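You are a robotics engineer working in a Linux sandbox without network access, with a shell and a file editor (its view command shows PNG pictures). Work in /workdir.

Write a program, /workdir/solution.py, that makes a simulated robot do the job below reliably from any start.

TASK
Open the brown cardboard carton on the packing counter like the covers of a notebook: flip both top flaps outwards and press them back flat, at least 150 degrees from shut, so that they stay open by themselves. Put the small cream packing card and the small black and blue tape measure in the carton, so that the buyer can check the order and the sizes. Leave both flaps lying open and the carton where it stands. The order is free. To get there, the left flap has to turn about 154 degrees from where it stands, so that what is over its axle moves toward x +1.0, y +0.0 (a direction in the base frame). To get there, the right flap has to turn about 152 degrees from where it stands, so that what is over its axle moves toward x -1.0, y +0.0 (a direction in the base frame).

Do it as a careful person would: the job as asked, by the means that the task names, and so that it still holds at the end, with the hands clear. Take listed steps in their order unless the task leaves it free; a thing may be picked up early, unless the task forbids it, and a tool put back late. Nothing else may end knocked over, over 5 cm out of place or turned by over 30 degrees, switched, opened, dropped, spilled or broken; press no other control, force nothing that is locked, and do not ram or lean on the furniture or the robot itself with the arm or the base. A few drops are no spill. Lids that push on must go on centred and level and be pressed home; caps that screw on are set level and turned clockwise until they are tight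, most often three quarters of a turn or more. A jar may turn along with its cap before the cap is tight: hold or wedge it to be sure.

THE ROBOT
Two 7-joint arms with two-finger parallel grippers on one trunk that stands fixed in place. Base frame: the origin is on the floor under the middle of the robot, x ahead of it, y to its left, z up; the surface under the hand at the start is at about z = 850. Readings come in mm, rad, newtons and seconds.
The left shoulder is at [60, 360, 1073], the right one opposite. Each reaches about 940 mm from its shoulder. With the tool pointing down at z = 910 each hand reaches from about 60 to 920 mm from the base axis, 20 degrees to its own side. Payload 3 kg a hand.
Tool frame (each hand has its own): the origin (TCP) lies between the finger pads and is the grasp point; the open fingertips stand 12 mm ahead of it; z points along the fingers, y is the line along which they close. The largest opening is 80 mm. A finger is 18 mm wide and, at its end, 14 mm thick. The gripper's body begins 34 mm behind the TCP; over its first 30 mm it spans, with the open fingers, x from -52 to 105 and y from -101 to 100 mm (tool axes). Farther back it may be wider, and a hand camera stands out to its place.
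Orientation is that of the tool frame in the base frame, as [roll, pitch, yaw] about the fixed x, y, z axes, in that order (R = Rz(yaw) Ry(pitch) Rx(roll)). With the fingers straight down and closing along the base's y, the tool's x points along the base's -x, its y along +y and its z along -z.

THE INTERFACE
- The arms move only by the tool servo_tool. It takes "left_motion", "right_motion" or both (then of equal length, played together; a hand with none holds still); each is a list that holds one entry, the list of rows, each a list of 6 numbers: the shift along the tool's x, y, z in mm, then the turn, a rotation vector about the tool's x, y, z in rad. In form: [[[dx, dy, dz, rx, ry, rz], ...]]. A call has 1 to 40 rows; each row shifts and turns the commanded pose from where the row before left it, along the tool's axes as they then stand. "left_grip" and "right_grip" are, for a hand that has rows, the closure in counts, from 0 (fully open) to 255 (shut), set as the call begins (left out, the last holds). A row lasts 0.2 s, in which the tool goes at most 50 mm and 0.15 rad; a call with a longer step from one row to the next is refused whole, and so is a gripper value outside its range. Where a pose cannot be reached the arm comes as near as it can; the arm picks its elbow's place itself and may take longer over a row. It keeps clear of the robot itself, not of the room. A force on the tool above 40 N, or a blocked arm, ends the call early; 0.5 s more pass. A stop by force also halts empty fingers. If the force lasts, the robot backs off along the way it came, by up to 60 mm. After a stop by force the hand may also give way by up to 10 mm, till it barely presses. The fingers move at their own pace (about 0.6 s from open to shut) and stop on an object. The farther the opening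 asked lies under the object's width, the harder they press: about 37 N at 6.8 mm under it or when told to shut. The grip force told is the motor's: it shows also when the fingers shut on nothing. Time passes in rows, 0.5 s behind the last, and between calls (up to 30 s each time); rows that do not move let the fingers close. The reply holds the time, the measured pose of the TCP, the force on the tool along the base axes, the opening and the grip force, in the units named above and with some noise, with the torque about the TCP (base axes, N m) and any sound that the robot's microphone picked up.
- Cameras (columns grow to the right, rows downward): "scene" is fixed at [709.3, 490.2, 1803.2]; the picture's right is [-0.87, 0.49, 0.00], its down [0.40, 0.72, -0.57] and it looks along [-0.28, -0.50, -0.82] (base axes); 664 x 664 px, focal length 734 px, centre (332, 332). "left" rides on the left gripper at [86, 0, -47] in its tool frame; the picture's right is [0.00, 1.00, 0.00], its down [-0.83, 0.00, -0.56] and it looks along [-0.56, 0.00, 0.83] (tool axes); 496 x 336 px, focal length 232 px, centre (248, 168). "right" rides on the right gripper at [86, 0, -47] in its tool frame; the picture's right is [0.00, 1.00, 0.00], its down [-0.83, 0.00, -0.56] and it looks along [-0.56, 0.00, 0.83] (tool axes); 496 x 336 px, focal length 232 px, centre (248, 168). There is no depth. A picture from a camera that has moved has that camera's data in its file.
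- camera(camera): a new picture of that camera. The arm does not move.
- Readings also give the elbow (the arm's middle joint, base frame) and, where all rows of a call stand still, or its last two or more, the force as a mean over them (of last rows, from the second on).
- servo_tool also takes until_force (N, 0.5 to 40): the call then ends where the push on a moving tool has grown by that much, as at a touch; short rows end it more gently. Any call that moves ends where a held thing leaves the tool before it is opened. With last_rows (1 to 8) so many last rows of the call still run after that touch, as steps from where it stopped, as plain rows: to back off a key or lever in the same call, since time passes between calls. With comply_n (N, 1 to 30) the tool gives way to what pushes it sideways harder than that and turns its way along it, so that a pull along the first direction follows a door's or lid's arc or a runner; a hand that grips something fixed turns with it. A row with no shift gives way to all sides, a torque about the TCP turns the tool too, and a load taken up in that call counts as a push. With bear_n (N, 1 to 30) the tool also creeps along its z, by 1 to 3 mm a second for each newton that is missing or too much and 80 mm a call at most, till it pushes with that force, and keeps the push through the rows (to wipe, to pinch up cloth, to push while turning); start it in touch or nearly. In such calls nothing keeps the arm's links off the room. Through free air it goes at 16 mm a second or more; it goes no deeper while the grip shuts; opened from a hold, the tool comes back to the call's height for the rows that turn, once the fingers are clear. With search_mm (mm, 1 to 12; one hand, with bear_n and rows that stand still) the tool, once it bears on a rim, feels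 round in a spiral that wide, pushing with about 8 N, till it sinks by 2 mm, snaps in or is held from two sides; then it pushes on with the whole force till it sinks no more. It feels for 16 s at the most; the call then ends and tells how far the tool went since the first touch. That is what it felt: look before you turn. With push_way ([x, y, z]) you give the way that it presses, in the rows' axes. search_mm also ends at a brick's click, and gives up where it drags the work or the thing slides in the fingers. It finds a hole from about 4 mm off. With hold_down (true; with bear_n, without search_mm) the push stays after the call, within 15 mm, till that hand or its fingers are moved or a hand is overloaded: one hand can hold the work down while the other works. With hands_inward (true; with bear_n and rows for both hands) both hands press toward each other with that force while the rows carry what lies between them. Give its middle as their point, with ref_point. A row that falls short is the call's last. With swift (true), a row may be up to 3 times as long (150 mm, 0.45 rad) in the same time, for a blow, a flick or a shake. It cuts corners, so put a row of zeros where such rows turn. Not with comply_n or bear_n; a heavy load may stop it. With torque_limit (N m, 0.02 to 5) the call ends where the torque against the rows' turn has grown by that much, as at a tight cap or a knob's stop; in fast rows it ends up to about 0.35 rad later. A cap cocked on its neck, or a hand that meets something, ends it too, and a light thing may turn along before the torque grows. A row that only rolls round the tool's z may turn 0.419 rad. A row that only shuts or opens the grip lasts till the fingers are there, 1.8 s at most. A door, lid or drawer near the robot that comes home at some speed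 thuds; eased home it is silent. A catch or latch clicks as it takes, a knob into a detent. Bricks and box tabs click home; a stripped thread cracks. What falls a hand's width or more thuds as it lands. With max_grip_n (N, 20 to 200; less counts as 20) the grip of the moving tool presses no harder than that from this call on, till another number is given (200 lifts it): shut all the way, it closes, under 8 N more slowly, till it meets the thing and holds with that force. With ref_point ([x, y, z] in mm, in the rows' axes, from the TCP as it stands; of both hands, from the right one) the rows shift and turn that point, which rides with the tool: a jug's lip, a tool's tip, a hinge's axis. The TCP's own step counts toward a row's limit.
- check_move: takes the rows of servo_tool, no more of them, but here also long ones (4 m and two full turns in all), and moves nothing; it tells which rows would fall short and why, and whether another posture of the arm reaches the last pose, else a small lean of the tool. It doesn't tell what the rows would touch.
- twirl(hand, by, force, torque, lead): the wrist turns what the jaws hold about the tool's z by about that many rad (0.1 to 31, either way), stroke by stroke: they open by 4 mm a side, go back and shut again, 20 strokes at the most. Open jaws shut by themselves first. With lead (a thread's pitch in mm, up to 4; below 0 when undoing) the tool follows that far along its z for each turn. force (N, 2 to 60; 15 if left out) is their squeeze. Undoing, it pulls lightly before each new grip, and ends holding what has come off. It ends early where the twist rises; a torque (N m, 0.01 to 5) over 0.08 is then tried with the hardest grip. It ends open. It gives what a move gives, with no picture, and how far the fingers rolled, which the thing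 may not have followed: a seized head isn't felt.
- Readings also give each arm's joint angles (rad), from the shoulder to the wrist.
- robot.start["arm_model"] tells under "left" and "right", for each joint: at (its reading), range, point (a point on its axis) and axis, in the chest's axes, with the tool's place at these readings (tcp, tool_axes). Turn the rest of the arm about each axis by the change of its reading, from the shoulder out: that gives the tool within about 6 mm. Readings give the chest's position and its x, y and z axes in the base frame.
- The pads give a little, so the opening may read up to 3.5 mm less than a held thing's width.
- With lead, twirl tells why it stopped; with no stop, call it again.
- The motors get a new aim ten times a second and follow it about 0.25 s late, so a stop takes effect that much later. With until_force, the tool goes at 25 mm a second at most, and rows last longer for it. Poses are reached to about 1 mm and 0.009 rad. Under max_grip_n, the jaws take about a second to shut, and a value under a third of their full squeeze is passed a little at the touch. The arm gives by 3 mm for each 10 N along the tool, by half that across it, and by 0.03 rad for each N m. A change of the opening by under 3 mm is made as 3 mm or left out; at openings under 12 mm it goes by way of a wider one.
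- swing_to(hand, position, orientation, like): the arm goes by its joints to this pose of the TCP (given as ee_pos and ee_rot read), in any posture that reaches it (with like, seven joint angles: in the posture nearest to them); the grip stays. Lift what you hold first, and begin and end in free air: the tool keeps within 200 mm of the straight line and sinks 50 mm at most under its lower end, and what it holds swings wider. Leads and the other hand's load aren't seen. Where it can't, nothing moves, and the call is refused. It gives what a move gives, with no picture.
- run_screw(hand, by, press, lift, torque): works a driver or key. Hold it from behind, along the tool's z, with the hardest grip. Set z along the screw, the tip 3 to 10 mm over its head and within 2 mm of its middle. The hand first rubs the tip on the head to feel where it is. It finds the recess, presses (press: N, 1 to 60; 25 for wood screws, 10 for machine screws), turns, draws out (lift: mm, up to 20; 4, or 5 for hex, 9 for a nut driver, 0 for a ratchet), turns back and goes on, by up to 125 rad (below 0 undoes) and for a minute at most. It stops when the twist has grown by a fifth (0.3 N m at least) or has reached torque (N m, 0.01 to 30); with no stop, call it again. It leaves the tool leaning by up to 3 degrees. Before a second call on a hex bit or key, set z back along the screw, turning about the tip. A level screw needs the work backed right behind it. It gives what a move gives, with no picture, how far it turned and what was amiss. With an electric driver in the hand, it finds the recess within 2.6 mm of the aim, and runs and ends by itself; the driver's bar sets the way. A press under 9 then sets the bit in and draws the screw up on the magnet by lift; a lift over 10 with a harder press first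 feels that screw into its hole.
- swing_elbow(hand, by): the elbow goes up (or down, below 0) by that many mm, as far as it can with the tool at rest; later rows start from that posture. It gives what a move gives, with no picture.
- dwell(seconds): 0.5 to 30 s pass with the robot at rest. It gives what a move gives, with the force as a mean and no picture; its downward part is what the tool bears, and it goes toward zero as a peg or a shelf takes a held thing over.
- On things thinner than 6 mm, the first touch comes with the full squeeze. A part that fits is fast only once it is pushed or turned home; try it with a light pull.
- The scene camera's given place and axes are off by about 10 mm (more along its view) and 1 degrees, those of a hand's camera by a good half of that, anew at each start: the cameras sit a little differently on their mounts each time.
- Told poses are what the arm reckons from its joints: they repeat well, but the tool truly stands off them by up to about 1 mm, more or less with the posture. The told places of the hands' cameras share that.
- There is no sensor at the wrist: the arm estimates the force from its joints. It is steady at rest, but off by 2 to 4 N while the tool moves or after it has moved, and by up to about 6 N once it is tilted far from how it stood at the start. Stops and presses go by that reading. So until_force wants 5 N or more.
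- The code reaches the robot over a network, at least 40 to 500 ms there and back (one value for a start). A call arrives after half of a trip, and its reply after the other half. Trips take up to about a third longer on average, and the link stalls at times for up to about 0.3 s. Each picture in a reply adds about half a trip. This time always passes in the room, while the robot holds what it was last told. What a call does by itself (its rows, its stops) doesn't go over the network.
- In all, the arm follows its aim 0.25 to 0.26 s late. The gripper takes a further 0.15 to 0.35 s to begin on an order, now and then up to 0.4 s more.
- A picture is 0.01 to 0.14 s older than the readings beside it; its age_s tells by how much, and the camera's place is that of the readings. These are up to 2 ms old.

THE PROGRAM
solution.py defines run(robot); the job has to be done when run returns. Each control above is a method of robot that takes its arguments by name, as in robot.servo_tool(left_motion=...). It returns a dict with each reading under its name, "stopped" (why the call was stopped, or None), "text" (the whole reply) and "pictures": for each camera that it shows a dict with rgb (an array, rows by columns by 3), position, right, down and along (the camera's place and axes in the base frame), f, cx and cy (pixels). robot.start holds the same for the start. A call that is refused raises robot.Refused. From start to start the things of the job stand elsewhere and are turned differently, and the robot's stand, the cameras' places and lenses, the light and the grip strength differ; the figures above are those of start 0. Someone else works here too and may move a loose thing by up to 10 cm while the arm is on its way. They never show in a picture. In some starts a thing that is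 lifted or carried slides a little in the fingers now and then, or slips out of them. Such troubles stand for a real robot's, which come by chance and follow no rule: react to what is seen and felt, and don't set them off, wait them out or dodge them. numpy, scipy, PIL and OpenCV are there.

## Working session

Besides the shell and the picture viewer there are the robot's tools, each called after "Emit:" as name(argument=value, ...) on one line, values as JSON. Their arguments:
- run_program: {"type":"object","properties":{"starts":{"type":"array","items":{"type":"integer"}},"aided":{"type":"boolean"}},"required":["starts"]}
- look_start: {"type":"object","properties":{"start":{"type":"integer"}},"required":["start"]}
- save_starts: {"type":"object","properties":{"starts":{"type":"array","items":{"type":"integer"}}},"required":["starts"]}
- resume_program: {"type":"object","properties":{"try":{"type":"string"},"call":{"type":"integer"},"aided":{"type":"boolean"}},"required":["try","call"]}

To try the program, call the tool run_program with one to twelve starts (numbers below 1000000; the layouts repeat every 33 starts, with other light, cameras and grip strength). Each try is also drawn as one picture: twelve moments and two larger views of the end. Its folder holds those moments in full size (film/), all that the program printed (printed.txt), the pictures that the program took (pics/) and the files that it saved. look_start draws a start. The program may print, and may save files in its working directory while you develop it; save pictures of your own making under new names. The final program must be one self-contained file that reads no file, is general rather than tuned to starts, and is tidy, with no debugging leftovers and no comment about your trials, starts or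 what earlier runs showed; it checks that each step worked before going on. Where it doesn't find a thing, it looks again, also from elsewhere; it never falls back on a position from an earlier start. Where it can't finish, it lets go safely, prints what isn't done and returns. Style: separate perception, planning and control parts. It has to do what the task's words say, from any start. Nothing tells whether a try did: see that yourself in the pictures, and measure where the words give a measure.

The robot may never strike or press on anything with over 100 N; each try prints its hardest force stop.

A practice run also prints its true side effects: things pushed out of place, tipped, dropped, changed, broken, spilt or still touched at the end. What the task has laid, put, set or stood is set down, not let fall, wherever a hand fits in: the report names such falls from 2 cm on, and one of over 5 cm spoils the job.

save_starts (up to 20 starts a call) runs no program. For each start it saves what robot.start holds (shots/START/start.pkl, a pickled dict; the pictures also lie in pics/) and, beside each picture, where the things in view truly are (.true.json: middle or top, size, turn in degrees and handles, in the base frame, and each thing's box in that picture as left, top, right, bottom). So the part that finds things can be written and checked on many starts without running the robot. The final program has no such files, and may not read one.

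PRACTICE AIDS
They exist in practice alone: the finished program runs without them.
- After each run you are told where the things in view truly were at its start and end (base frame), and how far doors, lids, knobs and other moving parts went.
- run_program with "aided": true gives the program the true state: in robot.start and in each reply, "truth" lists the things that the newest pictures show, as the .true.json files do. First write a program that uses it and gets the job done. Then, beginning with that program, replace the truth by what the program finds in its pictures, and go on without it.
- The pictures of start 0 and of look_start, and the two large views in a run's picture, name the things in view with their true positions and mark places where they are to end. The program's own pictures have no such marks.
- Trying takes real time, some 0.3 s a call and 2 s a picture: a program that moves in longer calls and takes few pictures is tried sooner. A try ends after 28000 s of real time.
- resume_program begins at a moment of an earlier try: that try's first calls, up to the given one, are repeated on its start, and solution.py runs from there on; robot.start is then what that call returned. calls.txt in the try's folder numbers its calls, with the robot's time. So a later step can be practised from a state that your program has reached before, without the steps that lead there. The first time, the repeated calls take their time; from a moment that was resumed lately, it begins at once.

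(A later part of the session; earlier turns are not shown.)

```bash
cd /workdir; cat dev/src/30_control.py; cat dev/debug.py; cat dev/xl.py
```

```text
# ======================================================================================
# Control
# ======================================================================================

FAST, SLOW, GENTLE = 40.0, 15.0, 5.0    # mm a row
GUARD = 12.0                            # N; a push that ends a move near things


def rows_along(path, step, angle):
    poses = path[:1] + in_steps(path, step, angle)
    return [[float(value) for value in (*a.local(b.position), *a.turn_to(b))] for a, b in zip(poses, poses[1:])]


def grip_counts(opening):
    return int(round(255 * (1 - opening / WIDE)))


class Arms:
    """The two arms and their cameras."""

    def __init__(self, robot):
        self.robot, self.state = robot, robot.start
        self.lenses = {hand: Lens() for hand in HANDS}
        chest = np.array(robot.start["chest position"])
        self.shoulders = {hand: chest + robot.start["arm_model"][hand]["point"][0] for hand in HANDS}

    def pose(self, hand):
        return Pose(np.array(self.state[hand + "_ee_pos"], float),
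                    Rotation.from_euler("xyz", self.state[hand + "_ee_rot"]).as_matrix())

    def opening(self, hand):
        return float(self.state[hand + "_gripper_width"])

    def view(self, hand, reply):
        return View(reply["pictures"][hand], hand, self.opening(hand), self.lenses[hand])

    def look(self, hand):
        return self.view(hand, self.robot.camera(camera=hand))

    def can_follow(self, hand, path):
        rows = rows_along([self.pose(hand)] + path, 1000.0, 2.0)
        try:
            return "would fall short" not in self.robot.check_move(**{hand + "_motion": [rows]})["text"]
        except self.robot.Refused:
            return False

    def servo(self, **arguments):
        """One call of the servo; gives why it was stopped, or None."""
        try:
            self.state = self.robot.servo_tool(**arguments)
        except self.robot.Refused as refusal:
            raise Setback(f"a move was refused: {refusal}") from refusal
        if "left the tool" in (self.state["stopped"] or ""):
            raise Lost("it has slipped out of the fingers")
        return self.state["stopped"]

    def feel(self, hand, path, step, opening=None, **options):
        """Follow a path as far as the tool gets; gives why it was stopped, or None."""
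        rows = rows_along([self.pose(hand)] + path, step, 0.13)
        if opening is not None:
            options[hand + "_grip"] = grip_counts(opening)
        for first in range(0, len(rows), 40):
            stopped = self.servo(**{hand + "_motion": [rows[first:first + 40]]}, **options)
            if stopped:
                return stopped
        return None

    def move(self, hand, path, step=FAST, opening=None, **options):
        stopped = self.feel(hand, path, step, opening, **options)
        if stopped or self.pose(hand).distance(path[-1]) > 15:
            raise Setback(stopped or f"the {hand} hand fell short")

    def move_both(self, goals):
        """Take both hands, with shut fingers, straight to poses in free air, as near as they get."""
        rows = {hand: rows_along([self.pose(hand), goal], FAST, 0.13)[:40] for hand, goal in goals.items()}
        count = max(len(part) for part in rows.values())
        self.servo(**{hand + "_motion": [part + [[0.0] * 6] * (count - len(part))] for hand, part in rows.items()},
                   **{hand + "_grip": grip_counts(SHUT) for hand in goals})

    def swing(self, hand, goal):
        try:
            self.state = self.robot.swing_to(hand=hand, position=goal.position.tolist(),
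                                             orientation=Rotation.from_matrix(goal.axes).as_euler("xyz").tolist())
        except self.robot.Refused as refusal:
            raise Setback(f"a swing was refused: {refusal}") from refusal

    def grip(self, hand, opening):
        self.servo(**{hand + "_motion": [[[0.0] * 6] * 3], hand + "_grip": grip_counts(opening)})

    def drag(self, hand, start, path, force):
        """From `start`, just above a surface: press down on it, and keep pressing along a path."""
        push = {"bear_n": force, "push_way": (-UP @ start.axes).tolist()}
        stopped = self.servo(**{hand + "_motion": [[[0.0] * 6] * 6]}, **push)
        sunk = (self.pose(hand).position - start.position) * UP
        if stopped or abs(sunk[2]) > 12:
            raise Setback(stopped or "the fingers did not bear on the card")
        self.move(hand, [pose.shifted(sunk) for pose in path], 8.0, **push)

    def set_down(self, hand, goal):
        """Lower what the hand holds till it touches, which is expected at `goal`, a little below."""
        for _ in range(4):
            before = self.pose(hand).position[2]
            self.feel(hand, [goal.shifted(-6 * UP)], 2.0, until_force=6)
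            height = self.pose(hand).position[2]
            if height < goal.position[2] + 2 or height > before - 1.5:
                return




# ---- dev only
import time as _time, os as _os
np.set_printoptions(precision=1, suppress=True, linewidth=200)
_LOG=open('log.txt','w'); _TR={}; _N=Counter()
def _log(*a): print(*a,file=_LOG,flush=True)
class _Robot:
    def __init__(s,r): s.r=r; s.start=r.start; s.Refused=r.Refused; s.note(r.start); s.t=0
    def note(s,rep):
        t=rep.get('truth')
        if t:
            for x in (t.get('things',t) if isinstance(t,dict) else t): _TR[x['name']]=x
    def __getattr__(s,name):
        def call(**k):
            _N['all']+=1; rep=getattr(s.r,name)(**k); s.note(rep); _N[name]+=1
            if name=='check_move':
                if 'fall short' in rep['text']: _log('      check',rep['text'].split('(',1)[-1][:90].replace('\n',' '))
            elif name!='camera':
                hs=[h for h in HANDS if h+'_motion' in k or k.get('hand')==h]
                if len(hs)==1:
                    h=hs[0]; _log('      #%d %5.1f %s'%(_N['all'],rep['time'],h[0]),len(k.get(h+'_motion',[[]])[0]),np.array(rep[h+'_ee_pos']),'F',rep[h+'_ft_force'],'w',rep[h+'_gripper_width'],'q',np.array(rep[h+'_joint angles']),'ez',rep[h+'_elbow'][2],(rep['stopped'] or '')[:110],*[x for x in rep if 'sound' in x and rep[x]])
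            return rep
        return call
def _T(k):
    r=[t for n,t in _TR.items() if k in n]; return r[0] if r else None
import pickle as _pk, dataclasses as _dc
_REC=[]
_view=Arms.view
def _v(self,hand,reply):
    v=_view(self,hand,reply); v.tag=(_N['camera'],hand,self.opening(hand)); v.arms=self; return v
Arms.view=_v
def _plain(x):
    if _dc.is_dataclass(x): return (type(x).__name__,{f.name:_plain(getattr(x,f.name)) for f in _dc.fields(x)})
    return x
def _rec(name,views,a,r):
    _REC.append(dict(fn=name,views=[v.tag+tuple(v.arms.lenses[v.hand]) for v in views],args=[_plain(x) for x in a],res=_plain(r),truth=copy.deepcopy(_TR)))
def _wrap(name):
    f=globals()[name]
    def g(views,*a):
        t0=_time.time(); r=f(views,*a); s=''; _rec(name,views,a,r)
        if r and name=='find_carton':
            s=np.array([r.x,r.y,*np.degrees([r.yaw,r.plus_angle,r.minus_angle])]); t=_T('carton')
            if t: s=f"{s} err {np.array([r.x-t['centre'][0],r.y-t['centre'][1],np.degrees(folded(r.yaw-deg(t['yaw'])))])} true {_T('left flap')['now']} {_T('right flap')['now']}"
        elif r:
            t=_T('packing card' if name=='find_card' else 'tape measure'); s=f"{r.middle} {np.degrees(r.yaw):.0f} {getattr(r,'upright','')}"
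            if t: s+=f" err {np.array([*(r.middle-t['centre']),np.degrees(folded(r.yaw-deg(t['yaw']+90*(name=='find_card'))))])}"
        _log('   ','[%d]'%(len(_REC)-1),name,len(views),s or None,'%.1fs'%(_time.time()-t0)); return r
    globals()[name]=g
for _n in ('find_carton','find_card','find_tape'): _wrap(_n)
FINDERS.update(tape=find_tape,card=find_card)
_choose=Job.choose
def _c(self,plans,load=None):
    t0=_time.time(); p,r=_choose(self,plans,load); _log('    plan',p.hand,p.start.position,'z',np.round(p.start.axes[:,2],2).tolist(),'cost %.0f room %.0f open %.0f'%(p.cost,p.room,p.opening),'%.1fs'%(_time.time()-t0)); return p,r
Job.choose=_c
for _n in ('open_flap','put_tape','put_card','take_stock'):
    def _mk(n,f):
        def g(self,*a):
            _log(n,*a)
            try: return f(self,*a)
            except Setback as e: _log('  SETBACK',e); raise
        return g
    setattr(Job,_n,_mk(_n,getattr(Job,_n)))
_grip=Arms.grip
def _g(self,hand,opening):
    def show(tag):
        rep=self.robot.r.camera(camera='scene'); self.robot.note(rep); _N['camera']+=1; k=_T('packing card'); _log('    card',tag,k['centre'],k['tilt'],k['foot_top_z'])
    card=opening==WIDE and _TR and self.opening(hand)<5
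    if card: show('before')
    _grip(self,hand,opening)
    if card: show('after')
Arms.grip=_g
_run=run
def run(robot):
    t0=_time.time()
    try: _run(_Robot(robot))
    finally: _pk.dump(_REC,open('rec.pkl','wb'))
    _log('END',dict(_N),'%.0fs'%(_time.time()-t0))
np.set_printoptions(precision=1, suppress=True, linewidth=200)
def card(robot):
    r=robot.camera(camera='right'); t=r['truth']; t={x['name']:x for x in (t.get('things',t) if isinstance(t,dict) else t)}
    return t.get('packing card')
def truth(robot,arms,tag):
    k=card(robot); h='right'
    print(tag,arms.pose(h).position,arms.state[h+'_ft_force'],arms.opening(h),k and (k['centre'],k['yaw'],k['tilt'],k['foot_top_z']))
def series(robot,arms,o,gap,depths,**opt):
    h='right'; p0=arms.pose(h); y=p0.axes[:,1]; s=unit(-UP+y*y[2]); n=y*np.sign(y[2])
    for d in depths:
        arms.move(h,[p0.shifted(s*((p0.position[2]-929)/-s[2]-(76-d)))],2.0,**opt)
        arms.grip(h,SHUT)
        arms.move(h,[arms.pose(h).shifted(gap*s/s[2])],2.0); a=card(robot); p=arms.pose(h); w=arms.opening(h)
        arms.grip(h,o); b=card(robot); m=np.array(b['centre'])-a['centre']
        print('w',w,'d %.0f'%(38-(a['centre']-p.position)@s),a['foot_top_z'],'-> n %.0f s %.0f side %.0f'%(m@n,m@s,m@np.cross(n,s)),'yaw',b['yaw']-a['yaw'],b['tilt'],b['foot_top_z'])
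        if b['tilt']<20 or abs(m@n)>0.5*o or b['foot_top_z'][0]<928 or b['foot_top_z'][0]>931: break
def series2(robot,arms,o,gap,level,n):
    h='right'; y=arms.pose(h).axes[:,1]; s=unit(-UP+y*y[2]); nn=y*np.sign(y[2])
    for i in range(n):
        k=card(robot); arms.move(h,[arms.pose(h).shifted((level+gap-k['foot_top_z'][0])*UP)],3.0); a=card(robot); p=arms.pose(h); w=arms.opening(h)
        arms.grip(h,o); b=card(robot); m=np.array(b['centre'])-a['centre']
        print('w',w,'d %.0f'%(38-(a['centre']-p.position)@s),a['foot_top_z'],'-> n %.0f s %.0f side %.0f'%(m@nn,m@s,m@np.cross(nn,s)),'yaw',b['yaw']-a['yaw'],b['tilt'],b['foot_top_z'])
        if b['tilt']<20 or abs(b['foot_top_z'][0]-level)>1: break
        arms.move(h,[p.shifted(s*(m@s))],2.0)
        arms.grip(h,SHUT)
def series3(robot,arms,o,gap,spots,level=929):
    h='right'; p0=arms.pose(h); y=p0.axes[:,1]; s=unit(-UP+y*y[2]); nn=y*np.sign(y[2])
    for sp in spots:
        arms.move(h,[p0.shifted(np.array([*sp,0.]))],10.0)
        k=card(robot); arms.move(h,[arms.pose(h).shifted((level+gap-k['foot_top_z'][0])*UP)],3.0); a=card(robot); p=arms.pose(h); w=arms.opening(h)
        arms.grip(h,o); b=card(robot); m=np.array(b['centre'])-a['centre']
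        print(sp,'w',w,'d %.0f'%(38-(a['centre']-p.position)@s),a['foot_top_z'],'-> n %.0f s %.0f side %.0f'%(m@nn,m@s,m@np.cross(nn,s)),'yaw',b['yaw']-a['yaw'],b['tilt'],b['foot_top_z'])
        if b['tilt']<15 or abs(b['foot_top_z'][0]-level)>2: break
        arms.move(h,[p.shifted(s*(m@s))],2.0)
        arms.grip(h,SHUT)
        arms.move(h,[arms.pose(h).shifted(10*UP)],5.0)
```

```bash
cd /workdir; cat dev/src/10_view.py dev/src/11_things.py
```

```text
# ======================================================================================
# Perception
# ======================================================================================

def sample(image, pixels):
    """The image's values at a two-dimensional array of pixels; 0 outside of it."""
    return cv2.remap(image, pixels.astype(np.float32), None, cv2.INTER_LINEAR)


def ramp(value, low, high):
    return np.clip((value - low) / (high - low), 0.0, 1.0).astype(np.float32)


class Lens(NamedTuple):
    """How a hand camera differs from its data: a shift and a turn in its axes, and its colour cast."""
    mount: np.ndarray = np.zeros(6)
    tint: np.ndarray = np.ones(3)


class View:
    """A hand camera's picture, with its colours scaled so that the counter's white is (1, 1, 1)."""

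    def __init__(self, picture, hand, opening, lens):
        self.rgb = cv2.GaussianBlur(np.asarray(picture["rgb"], np.float32), (0, 0), 0.7)
        self.hand, self.opening, self.focal = hand, opening, float(picture["f"])
        self.middle = np.array([picture["cx"], picture["cy"]]) - 0.5
        told_axes = np.column_stack([picture[name] for name in ("right", "down", "along")])
        self.told = Pose(np.array(picture["position"], float), Rotation.from_matrix(told_axes).as_matrix())
        self.clear = self._clear_of_fingers(opening)
        self.pale = self.rgb[(self.rgb.min(2) > np.maximum(0.7 * self.rgb.max(2), 70)) & (self.clear > 0)]
        self.white = np.percentile(self.pale.max(1), 60) if len(self.pale) > 3000 else 220.0
        self.mount(lens.mount)
        self.balance(lens.tint)

    def mount(self, mount):
        self.position = self.told.position + self.told.axes @ mount[:3]
        self.axes = self.told.axes @ turn(mount[3:])

    def balance(self, tint):
        self.colour = (self.rgb / (self.white * tint)).astype(np.float32)

    def _clear_of_fingers(self, opening):
        """1 where the picture shows the room, 0 where it may show the hand's own fingers."""
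        clear = np.ones(self.rgb.shape[:2], np.float32)
        for side in (-1, 1):
            corners = np.array([(x, side * (opening / 2 + y), z) for x in (-16, 16)
                                for y, z in ((-8, 17), (22, 17), (-8, -16), (40, -34), (-2, -34))])
            local = (corners - CAMERA_PLACE) @ CAMERA_AXES
            pixels = self.middle + self.focal * local[:, :2] / local[:, 2:]
            cv2.fillConvexPoly(clear, cv2.convexHull(pixels.astype(np.int32)), 0.0)
        return clear

    def without(self, hulls):
        """The same view, with what these convex bodies cover left out."""
        view = copy.copy(self)
        view.clear = self.clear.copy()
        for hull in hulls:
            pixels = np.clip(self.project(hull), -1e4, 1e4).astype(np.int32)
            cv2.fillConvexPoly(view.clear, cv2.convexHull(pixels), 0.0)
        return view

    def project(self, points):
        local = (points - self.position) @ self.axes
        return self.middle + self.focal * local[..., :2] / np.maximum(local[..., 2:], 1.0)

    def rays(self, pixels):
        flat = (pixels - self.middle) / self.focal
        return np.concatenate([flat, np.ones_like(flat[..., :1])], axis=-1) @ self.axes.T

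    def on_level(self, pixels, z):
        rays = self.rays(pixels)
        return self.position + rays * (z - self.position[2]) / np.minimum(rays[..., 2:], -0.05)

    def pixels_per_mm(self, point):
        return self.focal / np.linalg.norm(point - self.position)


def colour_cast(views):
    pale = np.concatenate([view.pale[view.pale.max(1) > 0.8 * view.white] for view in views])
    pale = pale[pale.max(1) < 250]
    if len(pale) < 1000:
        return np.ones(3)
    tint = np.median(pale / pale.max(1, keepdims=True), axis=0)
    return tint / tint.max()


def shared_features(views):
    """For each pair of views: both, and the pixels at which they show the same features."""
    sift = cv2.SIFT_create(contrastThreshold=0.015)
    features = []
    for view in views:
        keys, descriptors = sift.detectAndCompute(view.rgb.mean(2).astype(np.uint8), view.clear.astype(np.uint8))
        if len(keys) > 1:
            features.append((view, np.array([key.pt for key in keys]) - 0.25, descriptors))
    pairs = []
    for (view_a, pixels_a, marks_a), (view_b, pixels_b, marks_b) in itertools.combinations(features, 2):
        matches = cv2.BFMatcher().knnMatch(marks_a, marks_b, k=2)
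        good = np.array([(a.queryIdx, a.trainIdx) for a, b in matches if a.distance < 0.75 * b.distance])
        if len(good) and np.linalg.norm(view_a.position - view_b.position) > 40:
            pairs.append((view_a, view_b, pixels_a[good[:, 0]], pixels_b[good[:, 1]]))
    return pairs


def find_pads(views):
    """The pixel amid the dark pads of the shut fingers, which stay put while the room changes; or None."""
    brightest = np.max([view.rgb.mean(2) / view.white for view in views], axis=0)
    dark = ndimage.binary_opening((brightest < 0.5) & (views[0].clear == 0), iterations=5)
    expected = views[0].project(views[0].told.position + views[0].told.axes @ PADS)
    pixel = np.array(ndimage.center_of_mass(dark)[::-1]) if dark.any() else None
    return pixel if pixel is not None and np.linalg.norm(pixel - expected) < 40 else None


def calibrate(views):
    """Find both hands' lenses, and apply them to the views.

    The rays of shared features have to meet, and the finger pads have to show where they are.
    """
    pairs = shared_features(views)
    shut = [[view for view in views if view.hand == hand and view.opening < 2] for hand in HANDS]
    pads = [(some[0], pixel) for some in shut if len(some) > 2 and (pixel := find_pads(some)) is not None]
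    spread = np.array([5.0] * 3 + [deg(0.5)] * 3)

    def mounts(scaled):
        return dict(zip(HANDS, scaled.reshape(2, 6) * spread))

    def misses(scaled):
        for view in views:
            view.mount(mounts(scaled)[view.hand])
        result = [0.5 * scaled]
        for view, pixel in pads:
            result.append(np.tile(0.2 * (view.project(view.told.position + view.told.axes @ PADS) - pixel), 40))
        for a, b, pixels_a, pixels_b in pairs:
            rays_a, rays_b, base = a.rays(pixels_a), b.rays(pixels_b), b.position - a.position
            plane_a, plane_b = np.cross(base, rays_a), np.cross(base, rays_b)
            slope = np.hypot(np.linalg.norm(plane_a @ b.axes[:, :2], axis=1),
                             np.linalg.norm(plane_b @ a.axes[:, :2], axis=1))
            result.append(a.focal * np.sum(plane_a * rays_b, axis=1) / slope)
        return np.concatenate(result)

    scaled = np.zeros(12)
    for tolerance in (3.0, 1.0, 0.4):
        scaled = least_squares(misses, scaled, loss="cauchy", f_scale=tolerance).x
    lenses = {hand: Lens(mount, colour_cast([view for view in views if view.hand == hand]))
              for hand, mount in mounts(scaled).items()}
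    for view in views:
        view.mount(lenses[view.hand].mount)
        view.balance(lenses[view.hand].tint)
    return lenses


def warmth(view):
    """High on cardboard and on the card; linear in the colours, so that blur does not shift its edges."""
    return view.colour[..., 1] - view.colour[..., 2]


def pale_warmth(view):
    """High on the card; lower on a floor of the same hue."""
    return warmth(view) * ramp(view.colour[..., 1], 0.35, 0.7)


def cardboard(view):
    red, green, blue = np.moveaxis(view.colour, 2, 0)
    return ramp((red - blue) / (red + 0.12), 0.12, 0.5) * ramp((green - blue) / (red + 0.12), 0.02, 0.1)


def cream(view):
    red, green, blue = np.moveaxis(view.colour, 2, 0)
    yellow = ramp((green - blue) / (green + 0.05), 0.015, 0.06) * ramp(blue / (red + 0.01), 0.55, 0.7)
    return cv2.morphologyEx(yellow * ramp(green, 0.35, 0.55), cv2.MORPH_CLOSE, np.ones((5, 5)))


def black_or_blue(view):
    red, _, blue = np.moveaxis(view.colour, 2, 0)
    return ramp(red, 0.7, 0.2) * ramp((red - blue) / (red + 0.12), 0.35, 0.15)


def blueness(view):
    red, _, blue = np.moveaxis(view.colour, 2, 0)
    return ramp((blue - red) / (blue + 0.1), 0.15, 0.35)


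def silhouette(view, hull):
    """Points along the outline of a convex body, as weights on its corners, and the outline's normals there."""
    pixels = view.project(hull)
    ring = cv2.convexHull(pixels.astype(np.float32), returnPoints=False)[:, 0]
    corners, weights, normals = np.eye(len(hull)), [], []
    for i, j in zip(ring, np.roll(ring, -1)):
        fewest = np.sqrt(np.linalg.norm(hull[j] - hull[i]))
        count = int(np.clip(np.linalg.norm(pixels[j] - pixels[i]) / 8, fewest, 3 * fewest))
        part = (np.arange(count)[:, None] + 0.5) / count
        weights.append((1 - part) * corners[i] + part * corners[j])
        normals.append(np.tile(unit(pixels[j] - pixels[i] + 1e-9)[::-1] * [1, -1], (count, 1)))
    return np.concatenate(weights), np.concatenate(normals)


def across_outline(view, image, points, normals, steps):
    """The image at these steps (in pixels) out from each point of an outline, and which points are in view."""
    lines = view.project(points)[:, None] + normals[:, None] * steps[:, None]
    return sample(image, lines), sample(view.clear, lines).min(1) > 0.99


def stands_out(views, images, hull, margin, shifts=np.zeros((1, 3))):
    """For each shift of a body: by how much the images are higher just inside of its outline than just outside."""
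    total, count = 0.0, 10
    for view, image in zip(views, images):
        weights, normals = silhouette(view, hull)
        steps = np.array([-1, 1]) * max(margin * view.pixels_per_mm(hull.mean(0)), 2.0)
        points = (weights @ hull + shifts[:, None]).reshape(-1, 3)
        values, seen = across_outline(view, image, points, np.tile(normals, (len(shifts), 1)), steps)
        total = total + ((values[:, 0] - values[:, 1]) * seen).reshape(len(shifts), -1).sum(1)
        count = count + seen.reshape(len(shifts), -1).sum(1)
    return total / count


def edge_offsets(view, image, points, normals, reach):
    """How far out from each point the image falls off, whether it does, and whether the point is in view."""
    reach = np.ceil(max(reach * view.pixels_per_mm(points.mean(0)), 2.0))
    steps = np.arange(-reach - 2, reach + 2.1, 0.5)
    profile, seen = across_outline(view, image, points, normals, steps)
    fall = profile[:, :-8] - profile[:, 8:]
    best = np.argmax(fall * (1 - 0.2 * np.abs(steps[4:-4]) / reach), axis=1)
    window = profile[np.arange(len(points))[:, None], best[:, None] + np.arange(9)]
    drops = np.maximum(window[:, :-1] - window[:, 1:], 0) + 1e-6
    offsets = steps[best] + drops @ (np.arange(8) + 0.5) * 0.5 / drops.sum(1)
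    return offsets, seen & (window[:, 0] - window[:, -1] > np.maximum(0.35 * window[:, 0], 0.03)), seen


def fit_outline(views, images, guess, spreads, hulls_of, reaches):
    """Change the fields of `guess` that `spreads` names, till its outline lies on the images' edges.

    Gives the result and the share of its outline in view that lies on an edge.
    """
    first, spread = np.array([getattr(guess, name) for name in spreads]), np.array(list(spreads.values()))

    def model(scaled):
        return replace(guess, **dict(zip(spreads, first + scaled * spread)))

    def misses(scaled, targets):
        hulls = hulls_of(model(scaled))
        return np.concatenate([scaled] + [np.sum((view.project(weights @ hulls[part]) - pixels) * normals, axis=1)
                                          for view, part, weights, pixels, normals in targets])

    scaled = np.zeros(len(spreads))
    for reach in reaches:
        targets, in_view = [], 0
        for (view, image), (part, hull) in itertools.product(zip(views, images), enumerate(hulls_of(model(scaled)))):
            weights, normals = silhouette(view, hull)
            offsets, found, seen = edge_offsets(view, image, weights @ hull, normals, reach)
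            pixels = view.project(weights @ hull) + offsets[:, None] * normals
            targets.append((view, part, weights[found], pixels[found], normals[found]))
            in_view += seen.sum()
        scaled = least_squares(misses, scaled, args=(targets,), loss="cauchy", f_scale=reach / 5).x
    tolerance = max(1.5, 3.0 * max(view.pixels_per_mm(hulls_of(guess)[0].mean(0)) for view in views))
    return model(scaled), np.sum(np.abs(misses(scaled, targets)[len(spreads):]) < tolerance) / max(in_view, 30)


def level_grid(low, high, pitch, z):
    x, y = np.meshgrid(np.arange(low[0], high[0], pitch), np.arange(low[1], high[1], pitch), indexing="ij")
    return np.stack([x, y, np.full(x.shape, z)], axis=-1)


def blobs(views, images, low, high, z, least_width):
    """The patches that the images agree on at a height, each as x, y, short side, long side, yaw of the short side."""
    pitch = 3.0
    grid = level_grid(low, high, pitch, z)
    total, count = 0.0, 0.0
    for view, image in zip(views, images):
        pixels = view.project(grid)
        seen = sample(view.clear, pixels) > 0.99
        total, count = total + sample(image, pixels) * seen, count + seen
    mask = ndimage.binary_closing(total > 0.55 * np.maximum(count, 1), iterations=3)
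    labels, number = ndimage.label(ndimage.binary_opening(mask, iterations=int(least_width / pitch / 2)))
    result = []
    for label in range(1, number + 1):
        (x, y), (a, b), angle = cv2.minAreaRect(grid[labels == label][:, :2].astype(np.float32))
        result.append((x, y, min(a, b), max(a, b), folded(deg(angle) + (np.pi / 2 if a > b else 0))))
    return result


def best_fit(fits, least_support):
    thing, support = max(fits, key=lambda fit: fit[1], default=(None, 0.0))
    return thing if support > least_support else None


def brown_share(views, face):
    """How much of what the views show of a face looks like cardboard."""
    brown, seen = 3.0, 3.0
    for view in views:
        pixels = view.project(patch(face, 30.0)[None])
        clear = sample(view.clear, pixels)
        brown, seen = brown + np.sum(clear * (sample(cardboard(view), pixels) > 0.3)), seen + clear.sum()
    return brown / seen


def fit_carton(views, guess):
    """One view cannot tell the flaps' angles well, so it leaves them as they are."""
    images, spreads = [warmth(view) for view in views], {"x": 30, "y": 30, "yaw": 0.2}
    if len(views) > 1:
        spreads.update(plus_angle=0.3, minus_angle=0.3)
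        for side in (-1, 1):
            angles = np.append(guess.angle(side), deg(np.arange(0, 171, 5)))
            flaps = [guess.with_angle(side, angle).flap(side) for angle in angles]
            scores = np.concatenate([stands_out(views, images, flap, 8.0) for flap in flaps])
            if scores.max() > max(1.3 * scores[0], 0.08):
                guess = guess.with_angle(side, angles[scores.argmax()])
    carton, support = fit_outline(views, images, guess, spreads, lambda carton: carton.hulls()[1:], (16, 8, 4, 4))
    return carton, support * min(0.6, *(brown_share(views, carton.flap(side)) for side in (-1, 1))) / 0.6


def brown_patches(views):
    patches = blobs(views, [cardboard(view) for view in views], (100, -700), (1150, 800), HINGE + 8, 40)
    return sorted((patch for patch in patches if patch[3] > 250), key=lambda patch: -patch[2] * patch[3])


def find_carton(views, last=None):
    """The carton with its flaps' angles: near where it was last seen, or else wherever it stands."""
    carton = best_fit([fit_carton(views, last)], 0.55) if last else None
    if carton or len(views) < 2:
        return carton
    guesses = []
    for x, y, _, _, yaw in brown_patches(views):
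        yaws = (last.yaw, last.yaw + folded(yaw - last.yaw)) if last else (yaw,)
        shifts = np.arange(-1.5, 1.6, 0.25) * FLAP_WIDTH if last else (0,)
        guesses += [Carton(*(np.array([x, y]) + shift * heading(yaw)[:2]), yaw, 0.2, 0.2)
                    for yaw, shift in itertools.product(yaws, shifts)]
    return best_fit([fit_carton(views, guess) for guess in guesses], 0.55)


def places(views, scene):
    """Where a loose thing may lie, as views, corners and height: in or on the carton, and on the counter."""
    middle = scene.carton.middle[:2]
    around = [view.without(scene.carton.hulls()) for view in views]
    return [(views, middle - 300, middle + 300, SHIRTS), (around, (scene.edge, -900), (scene.wall, 900), TOP)]


def fit_card(views, guess):
    images = [cv2.morphologyEx(pale_warmth(view), cv2.MORPH_CLOSE, np.ones((5, 5))) for view in views]
    spreads = {"x": 30, "y": 30, "yaw": 0.3}
    card, support = fit_outline(views, images, guess, spreads, lambda card: [card.hull()], (18, 9, 4, 4))
    return replace(card, yaw=folded(card.yaw)), support


def search_card(views, scene):
    images = [cream(view) for view in views]
    for some, low, high, level in places(views, scene):
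        for x, y, short, long, yaw in blobs(some, images, low, high, level, 25):
            guess = Card(x, y, yaw, level)
            if 70 < long < 170 and short < 110 and (level == SHIRTS) == scene.carton.holds(guess):
                yield fit_card(some, guess)


def find_card(views, scene, last=None):
    """The card: near where it is expected, or else wherever it lies, even if glare hides it in most of the views."""
    return (last and best_fit([fit_card(views, last)], 0.6)
            or best_fit(search_card(views, scene), 0.5)
            or best_fit([fit for view in views for fit in search_card([view], scene)], 0.65))


def fit_tape(views, images, guess):
    return fit_outline(views, images, guess, {"x": 30, "y": 30, "yaw": 0.5}, lambda tape: [tape.hull()], (8, 5, 4, 4))


def shows_blue(views, tape):
    points = tape.middle + (tape.hull() - tape.middle) * np.linspace(0.1, 1, 10)[:, None, None]
    return max(sample(blueness(view), view.project(points)).mean() for view in views) > 0.02


def best_outline(views, images, seed):
    """The place near a seed, and the yaw, at which the tape measure's outline stands out the most."""
    shifts = level_grid((-30, -30), (31, 31), 5.0, 0.0).reshape(-1, 3)
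    tapes = [replace(seed, yaw=yaw) for yaw in deg(np.arange(0, 180 if seed.upright else 360, 15))]
    scores = np.array([stands_out(views, images, tape.hull(), 5.0, shifts) for tape in tapes])
    tape, shift = np.unravel_index(scores.argmax(), scores.shape)
    return replace(tapes[tape], x=seed.x + shifts[shift, 0], y=seed.y + shifts[shift, 1])


def find_tape(views, scene, last=None):
    """The tape measure: near where it is expected, or else wherever it stands or lies."""
    images, found = [black_or_blue(view) for view in views], []
    solid = [ramp(image, 0.1, 0.7) for image in images]

    def showing(tape, masked):
        return [part if scene.carton.may_hide(tape.middle, view.position) else view for view, part in zip(views, masked)]

    for masked, low, high, level in places(views, scene):
        seeds = []
        for upright in (True, False):
            patches = blobs(masked, solid, low, high, Tape(0, 0, 0, level, upright).middle[2], 15)
            seeds += [Tape(x, y, yaw, level, upright) for x, y, _, long, yaw in patches if 35 < long < 130]
        seeds = [seed for seed in seeds if shows_blue(masked, seed)]
        if last and last.level == level:
            if tape := best_fit([fit_tape(showing(last, masked), images, last)], 0.8):
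                return tape
            seeds += [replace(last, upright=upright) for upright in (True, False)]
        for seed in seeds:
            some = showing(seed, masked)
            tape, support = fit_tape(some, images, best_outline(some, images, seed))
            found.append((tape, support * stands_out(some, images, tape.hull(), 4.0)[0]))
    return best_fit(found, 0.22)


FINDERS = {"carton": lambda views, scene, last: find_carton(views, last), "tape": find_tape, "card": find_card}
```

View /workdir/start0/pics/000_scene.png

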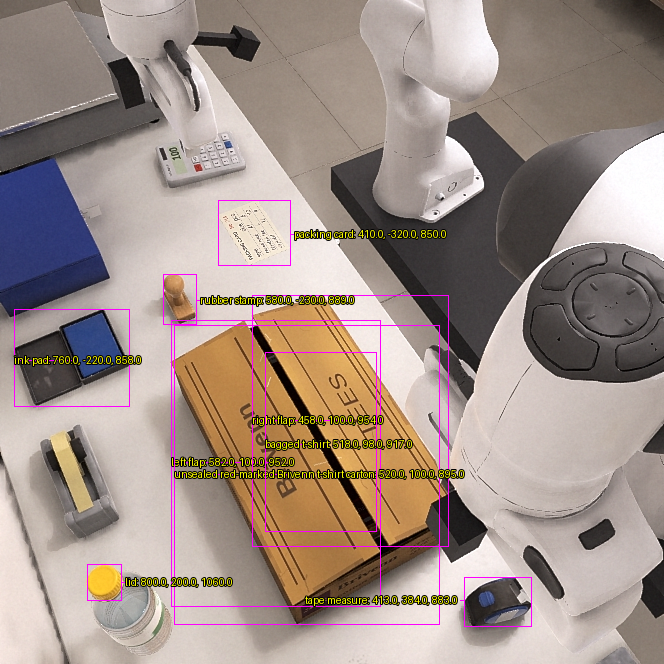

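```bash
cd /workdir; ls; ls runs 2>/dev/null | tail -20; cat dev/ls.py | head -30
```

```text
dev
pics
runs
shots
solution.py
start0
033_start12
034_start12
035_start12
036_start12
037_start12
038_start12
039_start0
039_start1
039_start11
039_start12
039_start13
039_start14
039_start15
039_start2
039_start5
039_start6
039_start8
039_start9
040_start6
041_start6
import sys,glob,re
for n in sys.argv[1:]:
  for d in sorted(glob.glob('/workdir/runs/'+n+'*')):
    print('==',d.split('/')[-1]); chk=0
    for l in open(d+'/log.txt'):
        l=l.rstrip()
        if l.startswith('      check'): chk+=1; continue
        if l.startswith('      #'): continue
        m=re.search(r'(find_\w+) .*err \[(.*?)\]',l)
        if m:
            e=[abs(float(x)) for x in m[2].split()]
            bad=max(e[:2])>(3.5 if 'tape' not in l else 5) or e[-1]>(8 if 'tape' in l else 3)
            t=re.search(r'\[([^\[]*)\] err .* true (\S+) (\S+)',l)
            if t:
                a=sorted(map(float,t[1].split()[-2:])); b=sorted(map(float,t.groups()[1:])); bad|=max(abs(a[0]-b[0]),abs(a[1]-b[1]))>4
            if not bad: continue
        if l.startswith('take_stock'): continue
        if l.startswith('    plan'):
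            c=float(re.search(r'cost (\S+)',l)[1]); r=float(re.search(r'room (\S+)',l)[1])
            if not chk and r>=10 and c<150: continue
        print(re.sub(r' +',' ',l)[:150],f'<{chk} checks failed>' if chk else ''); chk=0
```

```bash
cd /workdir; ls runs/039_start14 runs/039_start14/film; tail -22 runs/039_start14/log.txt | cut -c1-200; python3 - <<'E'
from PIL import Image
import glob
ims=[]
for s in (1,14,15):
    f=sorted(glob.glob(f'runs/039_start{s}/pics/*_scene.png'))[-1]
    g=sorted(glob.glob(f'runs/039_start{s}/pics/*_left.png'))[-1]
    print(f,g)
    ims.append(Image.open(g).resize((496,336)))
W=Image.new('RGB',(496*3,336))
for i,m in enumerate(ims): W.paste(m,(496*i,0))
W.save('pics/a.png')
E
```

```text
runs/039_start14:
calls.txt
film
film.png
log.txt
pics
printed.txt
rec.pkl
solution.py

runs/039_start14/film:
00_0s.png
01_12s.png
02_47s.png
03_59s.png
04_76s.png
05_86s.png
06_105s.png
07_120s.png
08_145s.png
09_166s.png
10_189s.png
11_199s.png
      #109 167.1 r 5 [ 399.6 -449.5  890.5] F [1.9, 0.6, 1.3] w 80.1 q [ 0.4 -0.1 -1.1  2.8  1.5  1.1 -0.8] ez 1391.1 
      #110 168.8 r 3 [ 399.6 -449.5  890.5] F [1.9, 0.6, 1.3] w 0.3 q [ 0.4 -0.1 -1.1  2.8  1.5  1.1 -0.8] ez 1391.1 
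      #111 169.8 r 2 [ 406.5 -449.8  906.6] F [1.2, 0.0, 2.3] w 0.3 q [ 0.4 -0.2 -1.1  2.8  1.4  1.  -0.7] ez 1391.0 
    [28] find_card 1 None 0.1s
      #113 171.7 r 5 [ 500.4 -449.2  966.4] F [0.5, 0.4, 2.3] w 0.3 q [ 0.5 -0.1 -1.   2.6  1.5  0.9 -0.5] ez 1393.0 
    plan right [ 686.1  -15.3 1058.4] z [0.24, 0.71, -0.66] cost 8 room 20 open 80 1.5s
      #115 178.0 r 24 [ 686.2  -16.1 1057. ] F [0.6, 0.3, 0.6] w 0.3 q [ 0.6  0.3 -0.2  1.8  1.2  0.7  0.7] ez 1344.1 
      #116 179.4 r 4 [ 685.8  -15.3 1008.1] F [1.4, 0.7, 1.0] w 0.3 q [ 0.6  0.4 -0.2  1.8  1.3  0.7  0.6] ez 1331.1 
      #117 185.2 r 25 [686.4 -15.6 984.4] F [-0.3, 0.4, 4.3] w 0.3 q [ 0.6  0.4 -0.2  1.8  1.3  0.6  0.6] ez 1323.0 stopped in row 25 (right hand): the force on the tool changed by as much as was aske
      #118 186.5 r 4 [686.5 -16.5 990.2] F [1.1, -0.3, 1.4] w 0.3 q [ 0.6  0.4 -0.2  1.8  1.3  0.7  0.6] ez 1324.9 
    card before [693.0, 13.0, 968.0] 60 [932.0, 1004.0]
      #119 188.6 r 3 [686.4 -16.4 990.1] F [1.1, -0.4, 1.4] w 80.1 q [ 0.6  0.4 -0.2  1.8  1.3  0.7  0.6] ez 1324.9 
    card after [717.0, -20.0, 959.0] 15 [941.0, 978.0]
      #120 190.8 r 8 [657.3 -20.7 976.8] F [0.8, -0.3, 1.1] w 80.1 q [ 0.6  0.4 -0.2  1.9  1.4  0.6  0.5] ez 1336.1 
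      #121 192.2 r 3 [ 658.   -20.8 1088.2] F [0.9, 0.2, 2.1] w 80.1 q [ 0.6  0.2 -0.2  1.9  1.1  0.7  0.8] ez 1364.2 
      #123 197.2 r 22 [ 528.6 -258.3 1297. ] F [1.0, 0.1, 0.7] w 80.1 q [ 0.5 -0.2 -0.3  1.7 -0.   1.6 -0.7] ez 1398.7 
      #124 199.2 r 3 [ 528.8 -258.3 1296.7] F [0.9, 0.4, 0.5] w 0.0 q [ 0.5 -0.2 -0.3  1.7 -0.   1.6 -0.7] ez 1398.7 
take_stock
    [29] find_carton 2 [645.4  38.5  11.8 167.9 164.8] err [ 0.4 -0.5 -0.2] true 168.2 164.2 0.1s
    [30] find_tape 2 [569.7 130.6 962.5] 15 True err [0.7 0.6 0.5 2.8] 0.1s
    [31] find_card 2 [718.  -12.2 929.5] -70  err [ 0.   2.8 -7.5  1.7] 0.1s
END {'all': 126, 'servo_tool': 71, 'camera': 36, 'check_move': 21} 417s
runs/039_start1/pics/129_scene.png runs/039_start1/pics/136_left.png
runs/039_start14/pics/144_scene.png runs/039_start14/pics/151_left.png
runs/039_start15/pics/145_scene.png runs/039_start15/pics/151_left.png
```

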